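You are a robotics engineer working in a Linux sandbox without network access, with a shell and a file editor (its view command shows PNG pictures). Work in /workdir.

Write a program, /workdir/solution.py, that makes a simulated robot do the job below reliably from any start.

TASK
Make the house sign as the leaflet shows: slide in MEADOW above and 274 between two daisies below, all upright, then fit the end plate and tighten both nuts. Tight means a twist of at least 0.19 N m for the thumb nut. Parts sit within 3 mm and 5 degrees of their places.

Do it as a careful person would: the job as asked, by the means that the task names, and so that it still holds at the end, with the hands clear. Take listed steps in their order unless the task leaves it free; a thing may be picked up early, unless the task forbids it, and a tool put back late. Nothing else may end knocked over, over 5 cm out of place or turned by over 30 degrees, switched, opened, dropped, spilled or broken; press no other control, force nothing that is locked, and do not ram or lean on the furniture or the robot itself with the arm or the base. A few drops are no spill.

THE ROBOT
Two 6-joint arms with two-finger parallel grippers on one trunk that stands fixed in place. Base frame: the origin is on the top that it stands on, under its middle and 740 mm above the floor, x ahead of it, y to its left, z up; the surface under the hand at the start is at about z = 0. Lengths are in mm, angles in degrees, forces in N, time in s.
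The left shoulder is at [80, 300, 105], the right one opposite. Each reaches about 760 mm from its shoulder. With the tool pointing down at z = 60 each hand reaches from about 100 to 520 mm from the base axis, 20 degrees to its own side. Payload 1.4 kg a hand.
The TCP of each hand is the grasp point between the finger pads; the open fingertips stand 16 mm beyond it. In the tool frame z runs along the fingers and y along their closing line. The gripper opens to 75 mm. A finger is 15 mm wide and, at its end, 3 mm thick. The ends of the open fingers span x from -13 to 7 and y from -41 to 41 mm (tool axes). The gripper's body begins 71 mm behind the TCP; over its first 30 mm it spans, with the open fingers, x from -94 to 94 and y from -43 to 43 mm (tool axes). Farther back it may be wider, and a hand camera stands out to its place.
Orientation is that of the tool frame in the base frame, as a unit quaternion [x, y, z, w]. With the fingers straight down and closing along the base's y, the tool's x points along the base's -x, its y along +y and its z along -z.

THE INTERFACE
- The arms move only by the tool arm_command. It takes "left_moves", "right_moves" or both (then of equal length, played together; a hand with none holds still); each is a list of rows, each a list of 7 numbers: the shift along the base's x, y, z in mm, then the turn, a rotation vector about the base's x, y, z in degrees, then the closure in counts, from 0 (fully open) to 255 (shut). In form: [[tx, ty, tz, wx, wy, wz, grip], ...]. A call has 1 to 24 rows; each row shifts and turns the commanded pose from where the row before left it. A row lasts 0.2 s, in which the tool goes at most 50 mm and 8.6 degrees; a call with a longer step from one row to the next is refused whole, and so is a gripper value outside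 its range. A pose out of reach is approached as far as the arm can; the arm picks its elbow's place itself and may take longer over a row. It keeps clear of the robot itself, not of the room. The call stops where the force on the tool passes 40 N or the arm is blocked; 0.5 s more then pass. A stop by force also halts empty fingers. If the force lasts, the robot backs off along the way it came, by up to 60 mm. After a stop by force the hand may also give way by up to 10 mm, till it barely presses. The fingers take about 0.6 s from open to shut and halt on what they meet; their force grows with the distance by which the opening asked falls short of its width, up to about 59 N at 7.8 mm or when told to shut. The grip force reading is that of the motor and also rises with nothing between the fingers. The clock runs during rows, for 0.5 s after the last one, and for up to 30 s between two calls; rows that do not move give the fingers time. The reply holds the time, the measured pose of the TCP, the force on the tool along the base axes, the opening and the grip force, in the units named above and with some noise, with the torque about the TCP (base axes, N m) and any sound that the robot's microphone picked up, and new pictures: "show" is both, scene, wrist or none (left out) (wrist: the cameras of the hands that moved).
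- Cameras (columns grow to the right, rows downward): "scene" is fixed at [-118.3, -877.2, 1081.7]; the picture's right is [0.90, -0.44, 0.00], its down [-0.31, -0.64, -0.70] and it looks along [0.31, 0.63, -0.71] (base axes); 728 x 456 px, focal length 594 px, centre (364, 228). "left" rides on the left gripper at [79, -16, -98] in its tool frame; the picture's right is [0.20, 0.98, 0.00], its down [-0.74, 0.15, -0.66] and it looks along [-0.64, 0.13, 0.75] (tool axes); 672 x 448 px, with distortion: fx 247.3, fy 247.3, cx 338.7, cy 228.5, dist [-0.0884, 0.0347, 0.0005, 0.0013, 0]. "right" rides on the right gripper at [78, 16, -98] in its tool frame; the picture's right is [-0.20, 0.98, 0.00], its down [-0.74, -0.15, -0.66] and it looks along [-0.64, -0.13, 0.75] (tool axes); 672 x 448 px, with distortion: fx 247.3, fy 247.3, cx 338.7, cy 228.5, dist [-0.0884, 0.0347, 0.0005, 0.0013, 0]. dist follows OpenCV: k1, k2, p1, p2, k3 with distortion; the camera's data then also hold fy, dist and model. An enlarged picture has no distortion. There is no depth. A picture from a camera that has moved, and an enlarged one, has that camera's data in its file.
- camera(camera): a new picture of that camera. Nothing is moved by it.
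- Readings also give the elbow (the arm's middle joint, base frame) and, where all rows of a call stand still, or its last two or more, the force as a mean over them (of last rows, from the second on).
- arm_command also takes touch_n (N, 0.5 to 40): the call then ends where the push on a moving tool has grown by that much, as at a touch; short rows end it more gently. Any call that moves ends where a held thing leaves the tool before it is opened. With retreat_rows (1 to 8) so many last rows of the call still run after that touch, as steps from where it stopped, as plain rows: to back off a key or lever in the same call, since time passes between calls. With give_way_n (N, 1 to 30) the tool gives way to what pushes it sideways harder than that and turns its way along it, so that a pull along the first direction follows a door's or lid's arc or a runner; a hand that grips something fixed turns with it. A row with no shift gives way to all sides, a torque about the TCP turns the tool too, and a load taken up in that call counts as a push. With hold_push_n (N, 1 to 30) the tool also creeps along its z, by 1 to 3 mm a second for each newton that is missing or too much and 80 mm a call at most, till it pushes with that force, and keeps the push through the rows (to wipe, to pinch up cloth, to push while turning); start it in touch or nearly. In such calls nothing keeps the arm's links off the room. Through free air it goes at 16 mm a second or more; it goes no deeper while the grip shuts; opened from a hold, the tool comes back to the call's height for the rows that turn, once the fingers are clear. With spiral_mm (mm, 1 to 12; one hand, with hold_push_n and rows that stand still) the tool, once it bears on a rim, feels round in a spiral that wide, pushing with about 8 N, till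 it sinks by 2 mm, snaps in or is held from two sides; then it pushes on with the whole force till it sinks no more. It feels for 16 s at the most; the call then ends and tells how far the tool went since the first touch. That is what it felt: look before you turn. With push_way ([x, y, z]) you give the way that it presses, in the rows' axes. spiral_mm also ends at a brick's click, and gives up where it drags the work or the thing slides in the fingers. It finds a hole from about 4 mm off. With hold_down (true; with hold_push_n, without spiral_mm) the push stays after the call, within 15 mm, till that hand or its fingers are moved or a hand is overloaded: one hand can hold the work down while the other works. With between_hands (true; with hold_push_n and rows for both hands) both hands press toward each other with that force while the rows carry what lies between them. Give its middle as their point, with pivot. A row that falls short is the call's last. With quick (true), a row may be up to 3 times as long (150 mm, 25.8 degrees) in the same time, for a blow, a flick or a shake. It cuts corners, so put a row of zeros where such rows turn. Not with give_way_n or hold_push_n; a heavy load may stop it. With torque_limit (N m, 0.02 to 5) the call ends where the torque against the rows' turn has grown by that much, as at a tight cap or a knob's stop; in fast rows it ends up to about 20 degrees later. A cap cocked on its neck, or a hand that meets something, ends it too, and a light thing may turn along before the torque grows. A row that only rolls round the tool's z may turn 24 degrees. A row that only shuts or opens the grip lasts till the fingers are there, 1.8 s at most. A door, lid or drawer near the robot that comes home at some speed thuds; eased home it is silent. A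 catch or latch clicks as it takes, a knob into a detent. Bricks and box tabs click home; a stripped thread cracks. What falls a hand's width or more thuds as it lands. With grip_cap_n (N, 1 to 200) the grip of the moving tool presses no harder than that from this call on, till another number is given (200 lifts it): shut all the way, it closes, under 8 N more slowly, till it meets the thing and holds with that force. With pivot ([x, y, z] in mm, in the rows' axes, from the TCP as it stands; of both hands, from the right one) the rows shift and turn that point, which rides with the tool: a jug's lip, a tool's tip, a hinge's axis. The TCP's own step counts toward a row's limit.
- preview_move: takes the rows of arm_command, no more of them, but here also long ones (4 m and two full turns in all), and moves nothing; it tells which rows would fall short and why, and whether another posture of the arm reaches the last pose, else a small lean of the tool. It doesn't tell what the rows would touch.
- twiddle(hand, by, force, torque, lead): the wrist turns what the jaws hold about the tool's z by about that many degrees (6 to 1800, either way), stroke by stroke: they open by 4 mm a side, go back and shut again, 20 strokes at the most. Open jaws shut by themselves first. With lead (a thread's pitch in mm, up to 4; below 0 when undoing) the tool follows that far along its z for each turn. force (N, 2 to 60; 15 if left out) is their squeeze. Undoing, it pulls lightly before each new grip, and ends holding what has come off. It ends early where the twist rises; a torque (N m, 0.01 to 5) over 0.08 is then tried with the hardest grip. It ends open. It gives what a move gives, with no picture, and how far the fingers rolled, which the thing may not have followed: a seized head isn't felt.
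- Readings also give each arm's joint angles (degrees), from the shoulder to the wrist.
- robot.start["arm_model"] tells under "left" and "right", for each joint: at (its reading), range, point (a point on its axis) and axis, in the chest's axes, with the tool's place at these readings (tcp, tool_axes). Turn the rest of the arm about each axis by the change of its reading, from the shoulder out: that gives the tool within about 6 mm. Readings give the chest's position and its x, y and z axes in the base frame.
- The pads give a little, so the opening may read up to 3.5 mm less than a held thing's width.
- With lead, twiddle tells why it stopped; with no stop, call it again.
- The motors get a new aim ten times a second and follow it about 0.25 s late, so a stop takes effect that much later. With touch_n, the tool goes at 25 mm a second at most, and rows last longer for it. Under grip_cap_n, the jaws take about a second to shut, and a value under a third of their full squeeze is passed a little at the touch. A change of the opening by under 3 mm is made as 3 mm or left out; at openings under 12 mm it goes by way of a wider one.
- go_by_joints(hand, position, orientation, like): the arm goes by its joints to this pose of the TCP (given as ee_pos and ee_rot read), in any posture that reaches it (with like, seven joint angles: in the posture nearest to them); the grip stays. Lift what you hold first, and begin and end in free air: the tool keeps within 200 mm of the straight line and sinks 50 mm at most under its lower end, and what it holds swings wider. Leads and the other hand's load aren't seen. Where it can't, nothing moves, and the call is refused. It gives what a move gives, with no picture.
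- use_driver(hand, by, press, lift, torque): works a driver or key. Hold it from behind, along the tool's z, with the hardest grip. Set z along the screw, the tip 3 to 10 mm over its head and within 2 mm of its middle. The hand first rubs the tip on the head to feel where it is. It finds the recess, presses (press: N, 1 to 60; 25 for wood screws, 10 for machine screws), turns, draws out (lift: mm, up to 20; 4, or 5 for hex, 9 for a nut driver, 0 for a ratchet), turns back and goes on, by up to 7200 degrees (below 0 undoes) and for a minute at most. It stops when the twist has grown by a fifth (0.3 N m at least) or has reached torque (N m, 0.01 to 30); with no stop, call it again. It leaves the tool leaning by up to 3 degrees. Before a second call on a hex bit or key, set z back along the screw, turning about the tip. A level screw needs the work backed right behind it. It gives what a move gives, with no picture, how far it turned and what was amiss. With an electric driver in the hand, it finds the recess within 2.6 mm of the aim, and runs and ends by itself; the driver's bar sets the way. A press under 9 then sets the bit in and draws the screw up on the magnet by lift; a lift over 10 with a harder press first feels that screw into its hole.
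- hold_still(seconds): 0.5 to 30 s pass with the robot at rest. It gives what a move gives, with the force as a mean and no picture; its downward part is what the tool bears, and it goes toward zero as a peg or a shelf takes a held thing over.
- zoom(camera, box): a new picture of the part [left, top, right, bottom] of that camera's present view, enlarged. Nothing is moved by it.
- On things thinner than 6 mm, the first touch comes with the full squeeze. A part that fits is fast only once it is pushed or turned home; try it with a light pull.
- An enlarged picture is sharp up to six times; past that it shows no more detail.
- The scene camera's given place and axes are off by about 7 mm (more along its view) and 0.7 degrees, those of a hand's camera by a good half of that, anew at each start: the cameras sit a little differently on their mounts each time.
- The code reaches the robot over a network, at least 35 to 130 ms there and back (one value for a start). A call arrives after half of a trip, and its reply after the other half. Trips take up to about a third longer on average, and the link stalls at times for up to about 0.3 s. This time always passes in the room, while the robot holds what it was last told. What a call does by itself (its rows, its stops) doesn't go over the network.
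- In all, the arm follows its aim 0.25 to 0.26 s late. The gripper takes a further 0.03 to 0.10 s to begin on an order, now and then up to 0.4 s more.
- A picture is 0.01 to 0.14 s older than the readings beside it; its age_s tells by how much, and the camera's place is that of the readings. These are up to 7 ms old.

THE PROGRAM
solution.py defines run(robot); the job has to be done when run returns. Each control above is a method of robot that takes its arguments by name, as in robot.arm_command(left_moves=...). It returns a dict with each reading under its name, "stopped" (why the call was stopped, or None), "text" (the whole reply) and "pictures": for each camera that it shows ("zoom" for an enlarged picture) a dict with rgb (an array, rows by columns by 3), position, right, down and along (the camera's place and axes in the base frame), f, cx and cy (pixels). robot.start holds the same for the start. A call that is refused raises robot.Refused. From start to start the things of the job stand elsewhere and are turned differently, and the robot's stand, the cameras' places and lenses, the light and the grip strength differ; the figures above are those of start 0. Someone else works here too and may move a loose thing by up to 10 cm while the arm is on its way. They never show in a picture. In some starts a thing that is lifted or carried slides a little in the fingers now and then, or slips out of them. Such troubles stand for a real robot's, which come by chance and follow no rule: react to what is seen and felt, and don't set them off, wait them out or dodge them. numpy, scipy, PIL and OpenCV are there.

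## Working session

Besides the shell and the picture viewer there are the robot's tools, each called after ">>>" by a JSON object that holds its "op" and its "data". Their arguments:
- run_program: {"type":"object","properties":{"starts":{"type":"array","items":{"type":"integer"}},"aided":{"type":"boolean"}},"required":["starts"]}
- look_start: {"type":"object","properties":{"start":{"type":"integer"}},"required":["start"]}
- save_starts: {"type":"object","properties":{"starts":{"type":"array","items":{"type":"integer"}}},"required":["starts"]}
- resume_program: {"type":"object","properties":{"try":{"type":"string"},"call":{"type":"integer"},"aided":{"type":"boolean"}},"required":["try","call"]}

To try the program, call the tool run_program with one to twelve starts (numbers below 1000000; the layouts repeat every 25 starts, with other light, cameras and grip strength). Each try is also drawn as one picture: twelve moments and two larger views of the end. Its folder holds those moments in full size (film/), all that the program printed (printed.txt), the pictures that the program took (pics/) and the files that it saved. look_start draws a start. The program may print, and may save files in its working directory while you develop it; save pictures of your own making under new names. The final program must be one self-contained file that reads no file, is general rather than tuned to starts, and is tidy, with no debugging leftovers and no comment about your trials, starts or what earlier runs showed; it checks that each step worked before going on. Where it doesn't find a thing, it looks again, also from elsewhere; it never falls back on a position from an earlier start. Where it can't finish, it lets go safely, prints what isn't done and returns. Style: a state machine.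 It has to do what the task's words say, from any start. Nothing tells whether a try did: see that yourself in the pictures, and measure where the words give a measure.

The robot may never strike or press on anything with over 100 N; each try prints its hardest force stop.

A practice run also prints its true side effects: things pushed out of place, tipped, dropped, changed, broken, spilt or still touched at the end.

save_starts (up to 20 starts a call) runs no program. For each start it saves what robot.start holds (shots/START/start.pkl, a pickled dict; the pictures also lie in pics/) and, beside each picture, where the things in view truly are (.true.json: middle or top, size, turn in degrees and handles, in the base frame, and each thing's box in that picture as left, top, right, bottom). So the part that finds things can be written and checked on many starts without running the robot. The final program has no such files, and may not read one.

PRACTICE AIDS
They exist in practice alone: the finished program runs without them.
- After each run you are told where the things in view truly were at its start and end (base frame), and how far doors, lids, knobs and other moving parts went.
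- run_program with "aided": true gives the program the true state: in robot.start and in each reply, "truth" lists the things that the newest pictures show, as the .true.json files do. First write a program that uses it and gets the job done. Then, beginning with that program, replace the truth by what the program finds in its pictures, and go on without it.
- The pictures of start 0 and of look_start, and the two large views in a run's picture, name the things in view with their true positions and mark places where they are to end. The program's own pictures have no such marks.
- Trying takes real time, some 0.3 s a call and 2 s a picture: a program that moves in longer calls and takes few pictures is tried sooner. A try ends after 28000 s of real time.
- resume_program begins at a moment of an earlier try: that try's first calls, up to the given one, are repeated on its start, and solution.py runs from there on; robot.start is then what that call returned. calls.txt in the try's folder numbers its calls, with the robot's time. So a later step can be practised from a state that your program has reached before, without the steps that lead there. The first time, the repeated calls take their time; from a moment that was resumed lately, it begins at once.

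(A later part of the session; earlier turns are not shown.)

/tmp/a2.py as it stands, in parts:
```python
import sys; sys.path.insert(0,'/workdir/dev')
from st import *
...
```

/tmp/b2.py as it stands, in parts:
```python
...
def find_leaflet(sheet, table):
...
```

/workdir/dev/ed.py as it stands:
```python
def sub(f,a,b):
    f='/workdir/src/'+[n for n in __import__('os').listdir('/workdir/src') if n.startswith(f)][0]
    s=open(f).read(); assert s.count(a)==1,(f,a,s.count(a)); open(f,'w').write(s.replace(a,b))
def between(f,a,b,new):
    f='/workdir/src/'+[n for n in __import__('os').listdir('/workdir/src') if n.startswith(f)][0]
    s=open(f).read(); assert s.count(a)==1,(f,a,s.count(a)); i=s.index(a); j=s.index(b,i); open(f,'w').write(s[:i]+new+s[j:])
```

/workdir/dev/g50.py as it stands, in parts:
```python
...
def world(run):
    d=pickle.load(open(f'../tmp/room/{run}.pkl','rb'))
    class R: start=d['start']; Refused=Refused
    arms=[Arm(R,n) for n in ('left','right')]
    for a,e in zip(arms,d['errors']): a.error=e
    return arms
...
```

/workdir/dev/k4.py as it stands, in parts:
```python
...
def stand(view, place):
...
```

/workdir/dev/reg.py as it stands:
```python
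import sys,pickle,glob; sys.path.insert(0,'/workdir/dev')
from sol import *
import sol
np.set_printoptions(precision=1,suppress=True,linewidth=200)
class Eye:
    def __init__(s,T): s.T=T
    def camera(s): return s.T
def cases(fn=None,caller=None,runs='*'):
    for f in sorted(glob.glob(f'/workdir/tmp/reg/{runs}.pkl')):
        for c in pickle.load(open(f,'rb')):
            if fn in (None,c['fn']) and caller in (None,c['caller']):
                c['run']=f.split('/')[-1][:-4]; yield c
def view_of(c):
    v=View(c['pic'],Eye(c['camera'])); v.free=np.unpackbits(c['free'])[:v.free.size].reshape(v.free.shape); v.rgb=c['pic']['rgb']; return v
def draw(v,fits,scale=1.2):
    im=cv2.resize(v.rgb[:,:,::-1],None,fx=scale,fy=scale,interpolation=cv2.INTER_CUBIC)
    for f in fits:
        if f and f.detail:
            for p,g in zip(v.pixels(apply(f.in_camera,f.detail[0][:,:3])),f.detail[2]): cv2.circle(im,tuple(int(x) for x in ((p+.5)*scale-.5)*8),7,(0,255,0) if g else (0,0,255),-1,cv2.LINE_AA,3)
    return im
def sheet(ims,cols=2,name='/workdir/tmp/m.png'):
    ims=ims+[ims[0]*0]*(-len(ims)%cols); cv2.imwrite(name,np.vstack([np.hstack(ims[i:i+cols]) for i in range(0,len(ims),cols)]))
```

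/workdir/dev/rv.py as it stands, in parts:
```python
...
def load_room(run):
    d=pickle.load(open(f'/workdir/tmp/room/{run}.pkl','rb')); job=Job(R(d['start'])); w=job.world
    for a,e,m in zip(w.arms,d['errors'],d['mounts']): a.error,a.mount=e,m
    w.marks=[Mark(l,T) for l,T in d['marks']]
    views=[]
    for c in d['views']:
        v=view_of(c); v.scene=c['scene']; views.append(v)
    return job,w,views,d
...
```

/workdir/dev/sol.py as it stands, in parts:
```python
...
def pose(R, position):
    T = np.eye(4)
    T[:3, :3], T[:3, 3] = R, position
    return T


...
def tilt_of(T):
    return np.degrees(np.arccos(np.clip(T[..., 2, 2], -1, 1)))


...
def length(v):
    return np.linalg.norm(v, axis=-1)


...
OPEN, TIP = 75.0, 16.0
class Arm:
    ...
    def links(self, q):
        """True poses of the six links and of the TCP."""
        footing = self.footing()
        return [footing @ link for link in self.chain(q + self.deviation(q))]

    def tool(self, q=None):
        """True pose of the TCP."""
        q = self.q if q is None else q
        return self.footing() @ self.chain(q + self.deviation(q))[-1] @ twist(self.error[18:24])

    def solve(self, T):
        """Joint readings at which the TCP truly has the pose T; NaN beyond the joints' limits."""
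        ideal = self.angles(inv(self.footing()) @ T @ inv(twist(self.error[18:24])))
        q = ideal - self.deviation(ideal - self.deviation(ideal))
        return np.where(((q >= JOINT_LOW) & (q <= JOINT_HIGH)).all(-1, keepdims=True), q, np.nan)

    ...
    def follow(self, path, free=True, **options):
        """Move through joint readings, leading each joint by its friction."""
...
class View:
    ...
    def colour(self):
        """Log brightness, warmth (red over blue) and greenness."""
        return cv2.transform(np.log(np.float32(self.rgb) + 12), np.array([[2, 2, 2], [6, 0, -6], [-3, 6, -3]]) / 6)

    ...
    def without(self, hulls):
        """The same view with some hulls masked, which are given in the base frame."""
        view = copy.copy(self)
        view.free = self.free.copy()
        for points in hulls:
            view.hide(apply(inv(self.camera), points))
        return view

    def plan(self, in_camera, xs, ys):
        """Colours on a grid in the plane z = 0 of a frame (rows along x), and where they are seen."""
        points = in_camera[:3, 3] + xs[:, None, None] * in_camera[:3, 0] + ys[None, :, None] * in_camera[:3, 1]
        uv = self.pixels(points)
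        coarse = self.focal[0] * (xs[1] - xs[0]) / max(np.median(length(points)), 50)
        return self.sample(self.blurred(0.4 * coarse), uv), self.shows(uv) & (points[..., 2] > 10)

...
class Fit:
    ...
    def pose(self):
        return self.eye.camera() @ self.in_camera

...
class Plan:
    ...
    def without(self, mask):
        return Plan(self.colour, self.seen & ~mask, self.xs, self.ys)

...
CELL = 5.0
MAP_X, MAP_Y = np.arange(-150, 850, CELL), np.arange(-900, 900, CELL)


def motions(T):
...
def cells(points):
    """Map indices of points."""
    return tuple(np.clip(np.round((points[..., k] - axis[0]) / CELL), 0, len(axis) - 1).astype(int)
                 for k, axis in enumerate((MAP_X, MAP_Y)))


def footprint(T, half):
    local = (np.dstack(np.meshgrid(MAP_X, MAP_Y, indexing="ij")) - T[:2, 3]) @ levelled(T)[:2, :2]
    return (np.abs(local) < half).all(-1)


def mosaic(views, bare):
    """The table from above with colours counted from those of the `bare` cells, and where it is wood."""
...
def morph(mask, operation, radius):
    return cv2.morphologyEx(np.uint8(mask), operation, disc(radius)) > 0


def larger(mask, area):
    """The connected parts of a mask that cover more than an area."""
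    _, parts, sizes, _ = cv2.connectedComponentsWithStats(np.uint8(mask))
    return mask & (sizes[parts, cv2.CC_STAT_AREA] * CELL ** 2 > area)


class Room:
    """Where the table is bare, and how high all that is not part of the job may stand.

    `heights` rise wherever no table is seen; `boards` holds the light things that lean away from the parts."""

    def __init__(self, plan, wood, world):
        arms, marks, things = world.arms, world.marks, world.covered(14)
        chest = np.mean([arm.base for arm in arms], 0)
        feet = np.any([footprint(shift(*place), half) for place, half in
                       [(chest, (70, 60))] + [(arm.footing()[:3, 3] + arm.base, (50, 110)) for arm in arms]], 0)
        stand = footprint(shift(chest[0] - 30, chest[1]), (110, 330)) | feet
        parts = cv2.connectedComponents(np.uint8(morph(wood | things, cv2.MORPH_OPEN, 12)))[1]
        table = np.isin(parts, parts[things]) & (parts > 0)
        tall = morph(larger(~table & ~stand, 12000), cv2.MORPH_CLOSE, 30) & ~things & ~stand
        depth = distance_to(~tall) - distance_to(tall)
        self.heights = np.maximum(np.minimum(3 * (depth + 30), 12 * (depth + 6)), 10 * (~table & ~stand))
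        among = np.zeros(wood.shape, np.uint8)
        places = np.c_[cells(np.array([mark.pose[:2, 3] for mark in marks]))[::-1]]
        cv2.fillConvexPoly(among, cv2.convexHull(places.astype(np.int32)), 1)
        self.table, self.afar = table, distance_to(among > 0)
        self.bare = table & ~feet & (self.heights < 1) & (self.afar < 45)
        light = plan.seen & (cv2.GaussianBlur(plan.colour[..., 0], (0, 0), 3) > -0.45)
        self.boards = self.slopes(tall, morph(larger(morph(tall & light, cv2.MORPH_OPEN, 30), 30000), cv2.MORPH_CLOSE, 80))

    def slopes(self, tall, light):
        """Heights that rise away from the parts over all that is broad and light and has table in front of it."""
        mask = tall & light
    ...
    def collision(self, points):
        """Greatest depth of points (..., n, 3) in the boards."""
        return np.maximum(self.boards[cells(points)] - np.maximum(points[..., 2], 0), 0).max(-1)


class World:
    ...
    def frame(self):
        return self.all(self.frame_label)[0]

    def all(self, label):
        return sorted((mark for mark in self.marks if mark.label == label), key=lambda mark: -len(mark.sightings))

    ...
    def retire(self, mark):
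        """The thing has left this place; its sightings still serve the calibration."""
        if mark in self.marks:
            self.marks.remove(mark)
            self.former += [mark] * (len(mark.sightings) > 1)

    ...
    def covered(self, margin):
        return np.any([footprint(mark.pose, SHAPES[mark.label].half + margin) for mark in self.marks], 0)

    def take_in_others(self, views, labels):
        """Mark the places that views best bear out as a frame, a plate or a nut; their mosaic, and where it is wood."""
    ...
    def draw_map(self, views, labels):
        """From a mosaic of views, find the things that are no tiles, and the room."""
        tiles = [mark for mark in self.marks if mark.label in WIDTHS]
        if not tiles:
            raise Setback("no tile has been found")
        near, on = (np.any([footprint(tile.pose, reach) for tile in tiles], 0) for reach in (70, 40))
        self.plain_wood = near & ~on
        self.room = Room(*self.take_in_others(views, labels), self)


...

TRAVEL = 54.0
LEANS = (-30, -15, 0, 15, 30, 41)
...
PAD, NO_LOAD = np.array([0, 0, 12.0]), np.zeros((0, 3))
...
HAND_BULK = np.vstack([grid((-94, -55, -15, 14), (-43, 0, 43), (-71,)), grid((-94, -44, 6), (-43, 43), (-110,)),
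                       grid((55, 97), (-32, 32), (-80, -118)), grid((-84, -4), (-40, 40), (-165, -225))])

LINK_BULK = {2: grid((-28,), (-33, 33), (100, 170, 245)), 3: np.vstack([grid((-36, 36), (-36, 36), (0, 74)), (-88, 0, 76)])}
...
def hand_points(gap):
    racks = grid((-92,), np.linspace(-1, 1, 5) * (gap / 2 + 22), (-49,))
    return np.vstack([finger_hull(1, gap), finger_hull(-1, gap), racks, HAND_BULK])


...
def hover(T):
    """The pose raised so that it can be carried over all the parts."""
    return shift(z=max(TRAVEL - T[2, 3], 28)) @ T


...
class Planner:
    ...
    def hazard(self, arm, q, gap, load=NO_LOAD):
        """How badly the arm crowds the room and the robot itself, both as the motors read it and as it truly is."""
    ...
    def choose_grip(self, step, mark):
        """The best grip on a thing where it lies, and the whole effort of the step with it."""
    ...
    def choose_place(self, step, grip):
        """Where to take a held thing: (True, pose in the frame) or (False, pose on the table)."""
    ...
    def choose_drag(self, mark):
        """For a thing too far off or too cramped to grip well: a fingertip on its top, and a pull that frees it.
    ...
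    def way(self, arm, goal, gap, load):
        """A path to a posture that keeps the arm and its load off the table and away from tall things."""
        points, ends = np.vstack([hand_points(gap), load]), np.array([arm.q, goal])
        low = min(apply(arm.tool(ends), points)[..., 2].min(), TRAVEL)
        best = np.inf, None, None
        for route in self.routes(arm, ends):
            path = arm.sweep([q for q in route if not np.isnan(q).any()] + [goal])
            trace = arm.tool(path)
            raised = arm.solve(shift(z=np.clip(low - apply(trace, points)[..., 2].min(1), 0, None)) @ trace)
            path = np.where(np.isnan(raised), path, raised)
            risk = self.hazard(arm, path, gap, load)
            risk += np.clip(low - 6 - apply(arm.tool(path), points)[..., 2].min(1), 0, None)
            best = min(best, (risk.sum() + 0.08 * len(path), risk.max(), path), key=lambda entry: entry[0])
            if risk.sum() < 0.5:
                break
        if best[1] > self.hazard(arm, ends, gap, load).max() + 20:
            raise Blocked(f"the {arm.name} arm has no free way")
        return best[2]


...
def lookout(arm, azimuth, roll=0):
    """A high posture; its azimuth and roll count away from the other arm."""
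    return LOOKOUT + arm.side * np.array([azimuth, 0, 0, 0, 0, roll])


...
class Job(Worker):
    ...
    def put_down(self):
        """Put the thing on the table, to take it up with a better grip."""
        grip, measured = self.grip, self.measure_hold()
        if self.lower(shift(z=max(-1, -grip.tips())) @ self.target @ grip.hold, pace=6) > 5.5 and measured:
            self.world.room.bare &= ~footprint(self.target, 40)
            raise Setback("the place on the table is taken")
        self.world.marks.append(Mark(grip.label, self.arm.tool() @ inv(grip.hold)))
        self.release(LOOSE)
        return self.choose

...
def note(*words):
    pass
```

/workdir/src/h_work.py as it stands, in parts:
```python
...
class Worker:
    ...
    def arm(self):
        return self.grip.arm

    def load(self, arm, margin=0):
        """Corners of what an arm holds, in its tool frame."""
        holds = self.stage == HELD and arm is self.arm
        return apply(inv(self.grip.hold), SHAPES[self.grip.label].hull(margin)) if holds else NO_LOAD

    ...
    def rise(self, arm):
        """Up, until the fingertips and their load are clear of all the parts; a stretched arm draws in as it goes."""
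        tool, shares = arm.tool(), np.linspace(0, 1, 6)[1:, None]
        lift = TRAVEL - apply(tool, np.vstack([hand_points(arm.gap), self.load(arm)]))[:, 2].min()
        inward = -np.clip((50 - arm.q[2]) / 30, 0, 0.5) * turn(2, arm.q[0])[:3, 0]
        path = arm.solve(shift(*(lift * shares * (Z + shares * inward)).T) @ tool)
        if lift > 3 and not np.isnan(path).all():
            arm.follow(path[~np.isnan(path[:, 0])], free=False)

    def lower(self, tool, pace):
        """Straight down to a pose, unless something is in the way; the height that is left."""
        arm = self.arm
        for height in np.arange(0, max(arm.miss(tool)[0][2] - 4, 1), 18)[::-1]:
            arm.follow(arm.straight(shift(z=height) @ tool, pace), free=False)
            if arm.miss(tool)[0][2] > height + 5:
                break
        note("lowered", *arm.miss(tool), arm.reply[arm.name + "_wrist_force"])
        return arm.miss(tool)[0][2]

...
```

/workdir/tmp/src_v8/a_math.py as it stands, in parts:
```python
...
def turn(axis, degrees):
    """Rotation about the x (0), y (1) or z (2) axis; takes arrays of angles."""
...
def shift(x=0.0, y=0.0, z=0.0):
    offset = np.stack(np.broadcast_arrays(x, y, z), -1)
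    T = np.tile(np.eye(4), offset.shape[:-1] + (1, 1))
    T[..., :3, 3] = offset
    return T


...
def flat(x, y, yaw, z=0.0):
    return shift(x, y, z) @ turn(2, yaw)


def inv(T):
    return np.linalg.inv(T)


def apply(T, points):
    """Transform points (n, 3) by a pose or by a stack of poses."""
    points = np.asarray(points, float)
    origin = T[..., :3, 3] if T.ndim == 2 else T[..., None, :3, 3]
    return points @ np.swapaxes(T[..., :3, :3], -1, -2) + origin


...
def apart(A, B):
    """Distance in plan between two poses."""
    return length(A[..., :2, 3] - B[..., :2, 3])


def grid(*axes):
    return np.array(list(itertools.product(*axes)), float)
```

```bash
cd /workdir; cp -r src tmp/src_v054; cat > /tmp/e1.py <<'E'
import sys; sys.path.insert(0,'/workdir/dev')
from ed import *
sub('f','''MAP_X, MAP_Y = np.arange(-150, 850, CELL), np.arange(-900, 900, CELL)
''','''MAP_X, MAP_Y = np.arange(-150, 850, CELL), np.arange(-900, 900, CELL)
LEAFLET_HALF, LEAFLET_DEPTH, LEAFLET_TOP = 210.0, 193.0, 265.0
''')
sub('f','''class Room:
    """Where the table is bare, and how high all that is not part of the job may stand.

    `heights` rise wherever no table is seen; `boards` holds the light things that lean away from the parts."""

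    def __init__(self, plan, wood, world):
        arms, marks, things = world.arms, world.marks, world.covered(14)
''','''def find_leaflet(light, table):
    """The foot of the leaning leaflet, x pointing behind it: a light strip of its width with table around; or None."""
    offsets = np.dstack(np.meshgrid(*[np.arange(-245, 246, CELL)] * 2, indexing="ij"))
    contrast, found = cv2.GaussianBlur(np.float32(light & ~table) - table, (0, 0), 1), []
    for yaw in range(0, 360, 2):
        x, y = np.moveaxis(offsets @ turn(2, yaw)[:2, :2], -1, 0)
        beyond, kernel = np.abs(y) - LEAFLET_HALF, 0
        for side in (1, -1):
            for strip in ((np.abs(x - 15 * side) < 15) & (beyond < 0), (np.abs(x - 15) < 15) & (np.abs(beyond + 15 * side) < 15)):
                kernel = kernel + side * strip / (4 * strip.sum())
        _, score, _, (j, i) = cv2.minMaxLoc(cv2.filter2D(contrast, -1, kernel, borderType=cv2.BORDER_CONSTANT))
        found.append((score, MAP_X[i], MAP_Y[j], yaw))
    score, *place = max(found)
    note("leaflet", score, *place)
    return flat(*place) if score > 0.65 else None


class Room:
    """Where the table is bare, and how high all that is not part of the job may stand.

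    `heights` rise wherever no table is seen; `boards` holds the light things that lean away from the parts,
    but for the leaflet, whose shape is known."""

    def __init__(self, world, views, plan, wood):
        arms, marks, things = world.arms, world.marks, world.covered(14)
        light = plan.seen & (cv2.GaussianBlur(plan.colour[..., 0], (0, 0), 3) > -0.45)
        self.leaflet = find_leaflet(light, wood | things)
        if self.leaflet is not None:
            ups, across = grid(np.linspace(0, LEAFLET_TOP, 9), np.linspace(-1, 1, 9) * LEAFLET_HALF).T
            sheet = apply(self.leaflet, np.c_[ups / 2, across, ups])
            wood = wood | mosaic([view.without([sheet]) for view in views], world.plain_wood)[1]
''')
sub('f','''        light = plan.seen & (cv2.GaussianBlur(plan.colour[..., 0], (0, 0), 3) > -0.45)
        self.boards = self.slopes(tall, morph(larger(morph(tall & light, cv2.MORPH_OPEN, 30), 30000), cv2.MORPH_CLOSE, 80))
''','''        self.boards = self.slopes(tall, morph(larger(morph(tall & light, cv2.MORPH_OPEN, 30), 30000), cv2.MORPH_CLOSE, 80))
        if self.leaflet is not None:
            self.boards *= ~footprint(self.leaflet @ shift(60), (110, LEAFLET_HALF + 70))
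''')
sub('f','''        """Greatest depth of points (..., n, 3) in the boards."""
        return np.maximum(self.boards[cells(points)] - np.maximum(points[..., 2], 0), 0).max(-1)
''','''        """Greatest depth of points (..., n, 3) under the slopes of the boards and the leaflet, with a margin."""
        depths = self.boards[cells(points)] - np.maximum(points[..., 2], 0)
        if self.leaflet is not None:
            x, y, z = np.moveaxis(apply(inv(self.leaflet), points), -1, 0)
            within = np.min([x - z / 2, LEAFLET_DEPTH - x, LEAFLET_HALF - np.abs(y), LEAFLET_TOP - z], 0)
            depths = np.maximum(depths, 2 * (within + 15))
        return depths.max(-1, initial=0)
''')
sub('f','self.room = Room(*self.take_in_others(views, labels), self)','self.room = Room(self, views, *self.take_in_others(views, labels))')
sub('g','TRAVEL = 54.0','TRAVEL, CRUISE = 54.0, 74.0')
sub('g','grid((-84, -4), (-40, 40), (-165, -225))','grid((-84, -4), (-40, 40), (-165, -195, -225))')
sub('g','''        low = min(apply(arm.tool(ends), points)[..., 2].min(), TRAVEL)
        best = np.inf, None, None
''','''        tools, best = arm.tool(ends)[:, None], (np.inf, None, None)
''')
sub('g','''            trace = arm.tool(path)
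            raised =''','''            trace = arm.tool(path)
            low = (apply(tools, points)[..., 2].min(-1) + 0.6 * apart(trace, tools)).min(0, initial=CRUISE)
            raised =''')
sub('g','np.clip(low - 6 - apply(arm.tool(path)','np.clip(np.minimum(low, TRAVEL) - 6 - apply(arm.tool(path)')
sub('g','"""A path to a posture that keeps the arm and its load off the table and away from tall things."""','"""A path to a posture that arches over the parts, and keeps the arm and its load away from tall things."""')
between('h','''        tool, shares = arm.tool(), np.linspace(0, 1, 6)[1:, None]''','''    def lower(self''','''        shares = np.linspace(0, 1, 6)[1:, None]
        for worthwhile in (3, 10):
            lift = TRAVEL - apply(arm.tool(), np.vstack([hand_points(arm.gap), self.load(arm)]))[:, 2].min()
            inward = -np.clip((50 - arm.q[2]) / 30, 0, 0.5) * turn(2, arm.q[0])[:3, 0]
            path = arm.solve(shift(*(lift * shares * (Z + shares * inward)).T) @ arm.tool())
            if lift > worthwhile and not np.isnan(path).all():
                arm.follow(path[~np.isnan(path[:, 0])], free=False)

''')
sub('i','pace=6) > 5.5 and measured','pace=6) > 7 and measured')
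E
cat dev/ed.py; python /tmp/e1.py; grep -n "def apart" -A4 src/a_math.py; grep -n "def apply" -A4 src/a_math.py; sed -n '/def rise/,/def pinch/p' src/h_work.py; python build.py lib; cat /tmp/a2.py; cat dev/off4.py
```

```text
def sub(f,a,b):
    f='/workdir/src/'+[n for n in __import__('os').listdir('/workdir/src') if n.startswith(f)][0]
    s=open(f).read(); assert s.count(a)==1,(f,a,s.count(a)); open(f,'w').write(s.replace(a,b))
def between(f,a,b,new):
    f='/workdir/src/'+[n for n in __import__('os').listdir('/workdir/src') if n.startswith(f)][0]
    s=open(f).read(); assert s.count(a)==1,(f,a,s.count(a)); i=s.index(a); j=s.index(b,i); open(f,'w').write(s[:i]+new+s[j:])
101:def apart(A, B):
102-    """Distance in plan between two poses."""
103-    return length(A[..., :2, 3] - B[..., :2, 3])
104-
105-
66:def apply(T, points):
67-    """Transform points (n, 3) by a pose or by a stack of poses."""
68-    points = np.asarray(points, float)
69-    origin = T[..., :3, 3] if T.ndim == 2 else T[..., None, :3, 3]
70-    return points @ np.swapaxes(T[..., :3, :3], -1, -2) + origin
    def rise(self, arm):
        """Up, until the fingertips and their load are clear of all the parts; a stretched arm draws in as it goes."""
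        shares = np.linspace(0, 1, 6)[1:, None]
        for worthwhile in (3, 10):
            lift = TRAVEL - apply(arm.tool(), np.vstack([hand_points(arm.gap), self.load(arm)]))[:, 2].min()
            inward = -np.clip((50 - arm.q[2]) / 30, 0, 0.5) * turn(2, arm.q[0])[:3, 0]
            path = arm.solve(shift(*(lift * shares * (Z + shares * inward)).T) @ arm.tool())
            if lift > worthwhile and not np.isnan(path).all():
                arm.follow(path[~np.isnan(path[:, 0])], free=False)

    def lower(self, tool, pace):
        """Straight down to a pose, unless something is in the way; the height that is left."""
        arm = self.arm
        for height in np.arange(0, max(arm.miss(tool)[0][2] - 4, 1), 18)[::-1]:
            arm.follow(arm.straight(shift(z=height) @ tool, pace), free=False)
            if arm.miss(tool)[0][2] > height + 5:
                break
        note("lowered", *arm.miss(tool), arm.reply[arm.name + "_wrist_force"])
        return arm.miss(tool)[0][2]

    def pinch(self):
import sys; sys.path.insert(0,'/workdir/dev')
from st import *
import sol
sol.note=lambda *a: print('   ',*[np.round(x,1) if not isinstance(x,str) else x for x in a]) if a[2]!=np.inf else None
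for name in sys.argv[1:]:
    job=state(name); W=job.world; print(name)
    for m in W.marks:
        if m.label in WIDTHS and m.label!='5' and min(apart(m.pose,shift(*a.base)) for a in W.arms)>560:
            print(' ',m.label,m.pose[:2,3]); r=job.planner.choose_drag(m)
            if r: print('    ->',r[0].arm.name,r[0].gap,r[1])
"""offline: whole plans; args: footing shift + layout numbers, or 'real' + room names"""
from off import *
import sol,rv
sol.note=lambda *a: out.append('<'+' '.join(x if isinstance(x,str) else str(np.round(x).astype(int)) for x in a[1:])+'>') if a[0]=='touch' and a[3]<12 else None
def clr(p,a,T,gap):
    o=[x for x in p.world.arms if x is not a][0]; q=a.solve(T)
    return -99 if np.isnan(q).any() else clearance(a,a.chain(q),o.chain(p.parks[o]),gap).min()
def wayrisk(p,a,T,gap,start):
    a.q=start
    try: path=p.way(a,a.solve(T),gap,NO_LOAD); return p.hazard(a,path,gap).max()-p.hazard(a,path[[0,-1]],gap).max()
    except Blocked: return 99
for n in sys.argv[2:] or range(25):
    out=[]; t=time.time()
    if sys.argv[1]=='real':
        job,w,views,d=rv.load_room(n); w.draw_map(views,()); p=job.planner; del views
        for a in w.arms: p.parks[a]=lookout(a,max([k for k in range(-10,51,10) if p.hazard(a,lookout(a,k),OPEN)<3.5] or [0])); out.append(f'{p.parks[a][0]:.0f}')
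    else:
        job,w,p=make(int(n))
        for a in w.arms: a.error[24]=float(sys.argv[1])
    for k,st in enumerate(job.steps):
        if not w.all(st.label): continue
        (g,e),m=min(((p.choose_grip(st,m),m) for m in w.all(st.label)),key=lambda x:x[0][1]); d=p.choose_drag(m); g=d[0] if d else g
        c=clr(p,g.arm,np.stack([m.pose@g.hold,hover(m.pose)@g.hold]),g.gap); r=wayrisk(p,g.arm,hover(m.pose)@g.hold,g.gap,p.parks[g.arm]) if c>-99 else 0
        if e>8 or c<11 or d or r>2: out.append(f'{st.label}:{e:.0f}(c{c:.0f} l{g.lean} w{r:.0f}'+(f' pull {d[1][:2]}->{p.choose_grip(st,Mark(m.label,shift(*d[1])@m.pose))[1]:.0f})' if d else ')'))
        w.retire(m)
        if k in(0,6):
            pl=[st.laid,*shift((PUSH_TO,st.laid[0,3]+WIDTHS[st.label]/2+7),st.laid[1,3],FLOOR)]; h=p.handler(st.label,*pl); c=clr(p,h.arm,w.frame.pose@np.array(pl)@h.hold,0)
            if c<15 or p.at_frame(h,np.array(pl)).max()>2: out.append(f'push{k} c{c:.0f} e{p.at_frame(h,np.array(pl)).max():.1f} {h.arm.name[0]} yaw{wrap(yaw_of(h.hold)-180):.0f} l{h.lean}')
    for st in job.steps[-2:]:
        h=p.handler('nut',st.final); A=p.arc(h.arm,w.frame.pose@shift(*st.laid[:2,3]))
        if len(A)<20 or h.lean or tilt_of(A[0])<179: out.append(f'arc {h.arm.name[0]}{len(A)*ARC_STEP:.0f}/l{180-tilt_of(A[0]) if len(A) else -1:.0f} look l{h.lean}')
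    print(n,*out,f'{time.time()-t:.0f}s',flush=True)
```

```bash
cd /workdir/dev; cat > /tmp/b3.py <<'E'
import sys,time; sys.path.insert(0,'/workdir/dev')
import rv,sol
from sol import *
sys.path.insert(0,'/tmp')
np.set_printoptions(precision=0,suppress=True,linewidth=200)
LEAF=flat(436,-351,179)
def depth(P):
    L=apply(inv(LEAF),P.reshape(-1,3)).reshape(P.shape); n=np.radians(26.8)
    return np.minimum(np.minimum((L[...,1]+96.5)*np.cos(n)-L[...,2]*np.sin(n),210-np.abs(L[...,0])),265-L[...,2])
def nt(*a):
    if a[0]=='leaflet' or a[0]=='touch' and a[3]<99: print('   ',*[x if isinstance(x,str) else np.round(x,2 if a[0]=='leaflet' else 0) for x in a])
sol.note=nt
for n in sys.argv[1:]:
    print(n); job,w,views,d=rv.load_room(n); w.draw_map(views,()); p=job.planner
    for a in w.arms: p.parks[a]=lookout(a,max([k for k in range(-10,51,10) if p.hazard(a,lookout(a,k),OPEN)<3.5] or [0]))
    m=w.all('7')[0]; r=p.choose_drag(m)
    if not r: print('   none'); continue
    g,pull=r; tool=m.pose@g.hold
    def dep(Ts):
        q=g.arm.solve(Ts); q=q[~np.isnan(q[:,0])]; links=g.arm.links(q)
        P=np.concatenate([apply(links[-1],hand_points(g.gap))]+[apply(links[k],b) for k,b in LINK_BULK.items()],-2); return depth(P).max(-1)
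    g.arm.q=p.parks[g.arm]
    try: way=dep(g.arm.tool(p.way(g.arm,g.arm.solve(shift(*pull[0])@tool),g.gap,NO_LOAD))).max()
    except Blocked: way=np.nan
    print('    ->',m.pose[:2,3],g.gap,pull[0],pull[-1],'way %.0f'%way,'descent',dep(shift(*(np.linspace(1,0,5)[:,None]*pull[0]).T)@tool),'pull',dep(shift(*pull[1::3].T)@tool),flush=True)
E
python /tmp/b3.py 054_start262 054_start287 054_start312 054_start337 054_start362 048_start162 > /tmp/o1.txt 2>&1 & python /tmp/b3.py 050_start112 050_start137 050_start187 050_start212 050_start237 041_start87 > /tmp/o2.txt 2>&1; wait; cat /tmp/o1.txt /tmp/o2.txt
```

```text
054_start262
    leaflet 0.86 430.0 -255.0 270
    touch right 14 27.0 -7.0 40.0 -120.0 [ 11. -11.] 15.0
    touch right 75.0 14.0 -0.0 50.0 -109.0 [ 12. -19.] 11.0
    -> [ 723. -305.] 75.0 [-13.  38.  54.] [-4. 40.  0.] way -10 descent [-10.   0.  -4.   2.  -1.] pull [-1. -1. -1. -1. -0. -1. -5. -8. -8. -7. -6.]
054_start287
    leaflet 0.84 435.0 -265.0 270
    touch right 14 18.0 -3.0 38.0 -119.0 [ 13. -10.] 19.0
    touch right 75.0 12.0 2.0 49.0 -107.0 [  7. -19.] 15.0
    -> [ 726. -307.] 75.0 [-15.  37.  54.] [-6. 40.  0.] way -3 descent [-3. -6. -4. -4. -3.] pull [ -3.  -6.  -8.  -7.  -7.  -6.  -5.  -5.  -4.  -7. -10.]
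054_start312
    leaflet 0.69 440.0 -260.0 272
    touch right 14 36.0 -2.0 40.0 -120.0 [ 13. -19.] 16.0
    touch right 75.0 25.0 5.0 48.0 -110.0 [ 13. -19.] 13.0
    -> [ 727. -300.] 75.0 [-12.  38.  54.] [-15.  79.   0.] way -13 descent [-13. -15. -14.  -8. -10.] pull [-10. -11. -10.  -8. -13. -16. -17. -15. -13. -18. -25.]
054_start337
    leaflet 0.85 435.0 -260.0 270
    touch right 14 24.0 -3.0 38.0 -120.0 [13. -7.] 19.0
    touch right 75.0 15.0 1.0 50.0 -110.0 [  6. -19.] 10.0
    -> [ 724. -305.] 75.0 [-14.  37.  54.] [-5. 40.  0.] way -7 descent [-7. -5. -8. -2. -5.] pull [ -5.  -6.  -5.  -5.  -5.  -4.  -4.  -4.  -8. -11. -11.]
054_start362
    leaflet 0.86 435.0 -260.0 270
    touch right 14 25.0 -4.0 38.0 -120.0 [13. -9.] 19.0
    touch right 75.0 16.0 0.0 50.0 -110.0 [  6. -19.] 11.0
    -> [ 724. -305.] 75.0 [-14.  38.  54.] [-4. 40.  0.] way -5 descent [-5. -4. -7. -1. -4.] pull [ -4.  -5.  -5.  -4.  -4.  -4.  -3.  -3.  -6. -10. -10.]
048_start162
    leaflet 0.86 435.0 -260.0 270
    touch right 14 22.0 -4.0 39.0 -120.0 [13. -8.] 18.0
    touch right 75.0 12.0 3.0 49.0 -107.0 [ 11. -19.] 14.0
    -> [ 727. -303.] 75.0 [-16.  37.  54.] [-6. 40.  0.] way -6 descent [-6. -7. -9. -5. -7.] pull [ -7.  -8.  -8.  -7.  -7.  -6.  -6.  -5.  -8. -12. -13.]
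050_start112
    leaflet 0.83 440.0 -260.0 270
    touch right 14 26.0 -3.0 40.0 -120.0 [ 13. -13.] 17.0
    touch right 75.0 15.0 5.0 49.0 -104.0 [ 13. -18.] 18.0
    -> [ 727. -305.] 75.0 [-13.  38.  54.] [-3. 40.  0.] way -7 descent [ -7. -10.  -4.  -6.  -4.] pull [ -4.  -7.  -8.  -8.  -7.  -7.  -7.  -6.  -6.  -7. -11.]
050_start137
    leaflet 0.85 440.0 -265.0 270
    touch right 14 20.0 -2.0 38.0 -120.0 [13. -8.] 19.0
    touch right 75.0 13.0 3.0 49.0 -108.0 [  7. -19.] 13.0
    -> [ 729. -305.] 75.0 [-15.  37.  54.] [-12.  79.   0.] way -5 descent [ -8. -12.  -5.  -9.  -3.] pull [ -3. -10. -11. -10.  -9. -11. -18. -16. -14. -12. -16.]
050_start187
    leaflet 0.83 435.0 -260.0 270
    touch right 14 25.0 -3.0 38.0 -119.0 [13. -9.] 19.0
    touch right 75.0 14.0 2.0 49.0 -109.0 [ 10. -19.] 12.0
    -> [ 725. -305.] 75.0 [-15.  37.  54.] [-1. 40.  0.] way -6 descent [-6. -5. -8. -2. -6.] pull [ -6.  -6.  -6.  -6.  -6.  -5.  -5.  -5.  -8. -11. -15.]
050_start212
    leaflet 0.85 435.0 -265.0 270
    touch right 14 19.0 -2.0 38.0 -120.0 [13. -9.] 19.0
    touch right 75.0 12.0 2.0 49.0 -107.0 [  8. -20.] 14.0
    -> [ 726. -306.] 75.0 [-15.  37.  54.] [-6. 40.  0.] way -3 descent [-3. -7. -4. -5. -3.] pull [ -3.  -7.  -8.  -8.  -7.  -6.  -6.  -5.  -4.  -8. -11.]
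050_start237
    leaflet 0.86 430.0 -260.0 270
    touch right 14 23.0 -4.0 38.0 -120.0 [13. -5.] 19.0
    touch right 75.0 13.0 -0.0 50.0 -111.0 [  8. -19.] 9.0
    -> [ 723. -305.] 75.0 [-13.  38.  54.] [-4. 40.  0.] way -10 descent [-10.  -2.  -6.   1.  -3.] pull [ -3.  -3.  -3.  -2.  -2.  -2.  -3.  -7. -10.  -9.  -8.]
041_start87
    leaflet 0.83 435.0 -265.0 270
    touch right 14 19.0 -2.0 38.0 -120.0 [ 13. -11.] 19.0
    touch right 75.0 13.0 3.0 49.0 -108.0 [  7. -19.] 14.0
    -> [ 724. -306.] 75.0 [-16.  37.  54.] [-1. 40.  0.] way -2 descent [-2. -6. -3. -3. -2.] pull [ -2.  -5.  -7.  -6.  -6.  -6.  -6.  -6.  -5.  -7. -10.]
```

```bash
cd /workdir/dev; cat > /tmp/b4.py <<'E'
import sys,time; sys.path.insert(0,'/workdir/dev')
import rv,sol
from sol import *
np.set_printoptions(precision=0,suppress=True,linewidth=200)
LEAF=flat(436,-351,179)
def depth(P):
    L=apply(inv(LEAF),P.reshape(-1,3)).reshape(P.shape); n=np.radians(26.8)
    return np.minimum(np.minimum((L[...,1]+96.5)*np.cos(n)-L[...,2]*np.sin(n),210-np.abs(L[...,0])),265-L[...,2])
sol.note=lambda *a: None
for n in sys.argv[1:]:
    print(n); job,w,views,d=rv.load_room(n); w.draw_map(views,()); p=job.planner
    for a in w.arms: p.parks[a]=lookout(a,max([k for k in range(-10,51,10) if p.hazard(a,lookout(a,k),OPEN)<3.5] or [0]))
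    for l in 'MEADOW2': w.retire(w.all(l)[0])
    m=w.all('7')[0]
    for k in range(6):
        r=p.choose_drag(m); g0,e=p.choose_grip(job.steps[8],m)
        if not r: print('   grasp',m.pose[:2,3],g0.arm.name,g0.lean,'%.1f'%e); break
        g,pull=r; tool=m.pose@g.hold
        def dep(Ts):
            q=g.arm.solve(Ts); q=q[~np.isnan(q[:,0])]; links=g.arm.links(q)
            P=np.concatenate([apply(links[-1],hand_points(g.gap))]+[apply(links[k],b) for k,b in LINK_BULK.items()],-2); return depth(P).max(-1)
        print('    ',m.pose[:2,3],'e %.0f'%e,g.gap,'lean %.0f'%(180-tilt_of(tool)),pull[-1],'descent',dep(shift(*(np.linspace(1,0,5)[:,None]*pull[0]).T)@tool).max().round(),'pull',dep(shift(*pull[1::3].T)@tool).max().round(),flush=True)
        m.pose=shift(*pull[-1]*(1-12/length(pull[-1])))@m.pose
E
python /tmp/b4.py 054_start262 054_start312 054_start362  > /tmp/o1.txt 2>&1 & python /tmp/b4.py 050_start112 050_start212 041_start87 > /tmp/o2.txt 2>&1; wait; cat /tmp/o1.txt /tmp/o2.txt
```

```text
054_start262
     [ 723. -305.] e inf 75.0 lean 50 [-4. 40.  0.] descent 2.0 pull -0.0
     [ 720. -277.] e inf 75.0 lean 49 [-71. 165.   0.] descent -2.0 pull -3.0
   grasp [ 654. -123.] right 41 7.7
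054_start312
     [ 727. -300.] e inf 75.0 lean 48 [-68. 209.   0.] descent -8.0 pull -9.0
     [ 663. -102.] e inf 14 lean 30 [-78. -19.   0.] descent -84.0 pull -66.0
   grasp [ 596. -118.] right 41 7.4
054_start362
     [ 724. -305.] e inf 75.0 lean 50 [-4. 40.  0.] descent -1.0 pull -3.0
     [ 721. -278.] e inf 75.0 lean 59 [-102.  172.    0.] descent -4.0 pull -8.0
   grasp [ 625. -116.] right 41 7.4
050_start112
     [ 727. -305.] e inf 75.0 lean 49 [-3. 40.  0.] descent -4.0 pull -4.0
     [ 725. -277.] e inf 75.0 lean 49 [-61. 126.   0.] descent -10.0 pull -7.0
     [ 669. -162.] e 11 14 lean 29 [-37.  14.   0.] descent -43.0 pull -43.0
   grasp [ 643. -152.] right 41 7.6
050_start212
     [ 726. -306.] e inf 75.0 lean 49 [-6. 40.  0.] descent -3.0 pull -3.0
     [ 722. -278.] e inf 75.0 lean 49 [-66. 146.   0.] descent -6.0 pull -7.0
   grasp [ 661. -144.] right 41 7.6
041_start87
     [ 724. -306.] e inf 75.0 lean 49 [-1. 40.  0.] descent -2.0 pull -2.0
     [ 723. -278.] e inf 75.0 lean 49 [-69. 144.   0.] descent -7.0 pull -7.0
   grasp [ 659. -144.] right 41 7.7
```

```bash
cd /workdir/dev; mkdir -p /tmp/old; cat ../tmp/src_v054/*.py > /tmp/old/sol.py; tail -5 sol.py; head -30 ../build.py; cat > /tmp/b5.py <<'E'
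import sys,time
if sys.argv[1]=='old':
    sys.path.insert(0,'/tmp/old'); import sol
sys.path.insert(0,'/workdir/dev')
import rv,sol
from sol import *
out=[]
sol.note=lambda *a: out.append('leaf %.2f %d %d %d'%a[1:]) if a[0]=='leaflet' else None
for n in sys.argv[2:]:
    out.clear(); job,w,views,d=rv.load_room(n); w.draw_map(views,()); p=job.planner
    for a in w.arms: p.parks[a]=lookout(a,max([k for k in range(-10,51,10) if p.hazard(a,lookout(a,k),OPEN)<3.5] or [0])); out.append(f'{p.parks[a][0]:.0f}')
    out.append('|'); worst=0
    for k,st in enumerate(job.steps):
        if not w.all(st.label): continue
        (g,e),m=min(((p.choose_grip(st,m),m) for m in w.all(st.label)),key=lambda x:x[0][1])
        out.append(f'{e:.0f}'); w.retire(m)
        if np.isfinite(e):
            a=g.arm; q0=a.solve(hover(m.pose)@g.hold); inf,place=p.choose_place(st,g)
            q1=a.solve(hover(w.frame.pose@place if inf else place)@g.hold)
            for s,t in ((p.parks[a],q0),(q0,q1)):
                a.q=s
                try: path=p.way(a,t,g.gap,NO_LOAD); worst=max(worst,p.hazard(a,path,g.gap).max()-p.hazard(a,path[[0,-1]],g.gap).max())
                except Blocked: out.append('BLOCKED')
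    print(n[4:],'L%d'%(int(n.split('start')[1])%25),*out,'way %.1f'%worst,flush=True)
E
O=$(ls ../tmp/room | sed 's/.pkl//' | grep "^04[1-8]" | awk -F'start' '($2%25!=12 && !s[$2%25]++)'); (timeout 560 python /tmp/b5.py old $O > /tmp/o1.txt 2>&1 &  timeout 560 python /tmp/b5.py new $O > /tmp/o2.txt 2>&1; wait); paste -d'\n' /tmp/o1.txt /tmp/o2.txt
```

```text
    job.run(job.survey)


def note(*words):
    pass
"""build.py [extra.py]  -> solution.py from src/*.py (+ a development tail)"""
import glob,sys,re
text=''.join(open(f).read() for f in sorted(glob.glob('/workdir/src/*.py')))
open('/workdir/dev/sol.py','w').write(text+'\n\ndef note(*words):\n    pass\n')
if not sys.argv[1:]:
    text=''.join(l for l in text.splitlines(True) if not l.lstrip().startswith('note(') and not l.rstrip().endswith('# dev'))
if sys.argv[1:]!=['lib']: open('/workdir/solution.py','w').write(text+''.join('\n\n'+open(f).read() for f in sys.argv[1:]))
start54 L4 50 -50 | 1 3 5 4 0 3 5 0 4 0 inf 0 1 1 way 0.0
start54 L4 leaf 0.90 555 305 0 50 -50 | 1 3 5 4 0 3 5 0 4 0 inf 0 1 1 way 0.0
start60 L10 50 -50 | 0 0 3 0 1 0 0 inf 0 3 3 1 1 way 0.0
start60 L10 leaf 0.80 535 385 4 50 -50 | 0 0 3 0 1 0 0 inf 0 3 3 1 1 way 0.0
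start63 L13 50 -50 | 0 0 0 0 4 0 0 4 3 0 3 0 2 4 way 0.0
start63 L13 leaf 0.88 565 210 0 50 -50 | 0 0 0 0 4 0 0 4 3 0 3 0 2 4 way 0.0
start70 L20 50 -50 | 2 inf 3 1 3 2 3 1 inf 3 0 1 1 way 0.0
start70 L20 leaf 0.90 565 305 0 50 -50 | 2 inf 3 1 3 2 3 1 inf 3 0 1 1 way 0.0
start52 L2 50 -50 | 0 4 0 4 4 0 0 0 3 0 0 0 3 4 way 0.0
start52 L2 leaf 0.85 550 155 0 50 -50 | 0 4 0 4 4 0 0 0 3 0 0 0 3 4 way 0.2
start55 L5 50 -50 | 1 4 3 0 0 0 0 3 3 3 2 0 1 1 way 0.1
start55 L5 leaf 0.82 535 295 0 50 -50 | 1 4 3 0 0 0 0 3 3 3 2 0 1 1 way 0.1
start68 L18 50 -50 | 3 3 0 1 0 0 4 0 6 3 1 0 0 0 way 0.0
start68 L18 leaf 0.82 555 125 4 50 -50 | 3 3 0 1 0 0 4 0 5 3 1 0 0 0 way 0.1
start75 L0 30 -50 | 1 4 0 3 0 0 0 0 4 1 3 0 0 0 way 0.0
start75 L0 leaf 0.89 555 50 0 30 -50 | 1 4 0 3 0 0 0 0 4 1 3 0 0 0 way 0.0
start126 L1 50 -50 | 1 0 3 0 0 18 1 0 0 4 4 0 1 1 way 0.0
start126 L1 leaf 0.88 485 270 0 50 -50 | 1 0 3 0 0 18 1 0 0 4 4 0 1 1 way 0.2
start128 L3 50 -50 | 4 3 3 4 1 0 0 3 0 8 3 0 0 6 way 0.0
start128 L3 leaf 0.89 545 205 0 50 -50 | 4 3 3 4 1 0 0 3 0 8 3 0 0 6 way 0.0
start131 L6 30 -50 | 1 1 0 2 2 0 0 3 3 3 3 1 0 0 way 0.1
start131 L6 leaf 0.87 545 10 0 30 -50 | 1 1 0 2 2 0 0 3 3 3 3 1 0 0 way 0.0
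start132 L7 30 -50 | 0 4 3 0 10 0 1 3 2 5 4 2 0 1 way 0.0
start132 L7 leaf 0.89 540 60 0 30 -50 | 0 4 3 0 9 0 1 3 2 5 4 2 0 1 way 0.2
start134 L9 50 -50 | 3 13 3 3 0 0 0 0 0 3 7 0 1 0 way 0.0
start134 L9 leaf 0.91 550 210 0 50 -50 | 3 13 3 3 0 0 0 0 0 3 7 0 1 0 way 0.1
start133 L8 50 -50 | 0 3 3 3 3 0 0 3 2 0 0 0 1 0 way 0.0
start133 L8 leaf 0.79 575 235 0 50 -50 | 0 3 3 3 3 0 0 3 2 0 0 0 1 0 way 0.0
start136 L11 50 -50 | 0 inf 1 26 3 3 0 0 0 7 3 0 1 0 way 0.0
start136 L11 leaf 0.87 555 305 0 50 -50 | 0 inf 1 26 3 3 0 0 0 7 3 0 1 0 way 0.0
start139 L14 50 -50 | 4 9 3 1 11 0 0 1 0 0 3 1 2 4 way 0.0
start139 L14 leaf 0.91 570 205 0 50 -50 | 4 9 3 1 11 0 0 1 0 0 3 1 2 4 way 0.0
start140 L15 30 -50 | 3 0 1 3 3 1 0 0 7 4 3 1 0 3 way 0.2
start140 L15 leaf 0.83 560 0 2 30 -50 | 3 0 1 3 3 1 0 0 7 4 3 1 0 3 way 0.1
start141 L16 50 -50 | 0 4 3 0 1 0 0 3 0 1 0 0 5 4 way 0.0
start141 L16 leaf 0.82 560 160 2 50 -50 | 0 4 3 0 1 0 0 3 0 1 0 0 5 4 way 0.0
start142 L17 30 -30 | 0 12 3 0 3 1 0 2 1 0 1 2 0 3 way 0.0
start142 L17 leaf 0.89 545 -100 0 30 -30 | 0 12 3 0 3 1 0 2 1 0 1 2 0 3 way 0.0
start144 L19 50 -50 | 0 7 0 0 1 0 1 inf 7 5 3 0 1 1 way 0.0
start144 L19 leaf 0.84 545 325 4 50 -50 | 0 7 0 0 1 0 1 inf 7 5 3 0 1 1 way 0.0
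start146 L21 50 -50 | 3 0 4 0 0 0 0 1 2 0 3 0 0 0 way 0.0
start146 L21 leaf 0.87 560 120 0 50 -50 | 3 0 4 0 0 0 0 1 2 0 3 0 0 0 way 0.0
start147 L22 50 -50 | 0 5 3 4 1 0 0 3 3 0 3 0 2 1 way 0.0
start147 L22 leaf 0.83 560 225 0 50 -50 | 0 5 3 4 1 0 0 3 3 0 3 0 2 1 way 0.0
start148 L23 20 -50 | 3 4 1 3 2 3 1 0 2 0 3 0 1 3 way 0.1
start148 L23 leaf 0.85 500 -35 0 20 -50 | 3 4 1 3 2 3 1 0 2 0 3 0 1 3 way 0.2
start149 L24 30 -50 | 3 3 3 0 0 0 1 3 4 1 1 1 0 1 way 0.1
```

```bash
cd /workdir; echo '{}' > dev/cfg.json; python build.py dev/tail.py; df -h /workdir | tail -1
```

```text
/dev/vda        252G   36G   46G  44% /
```

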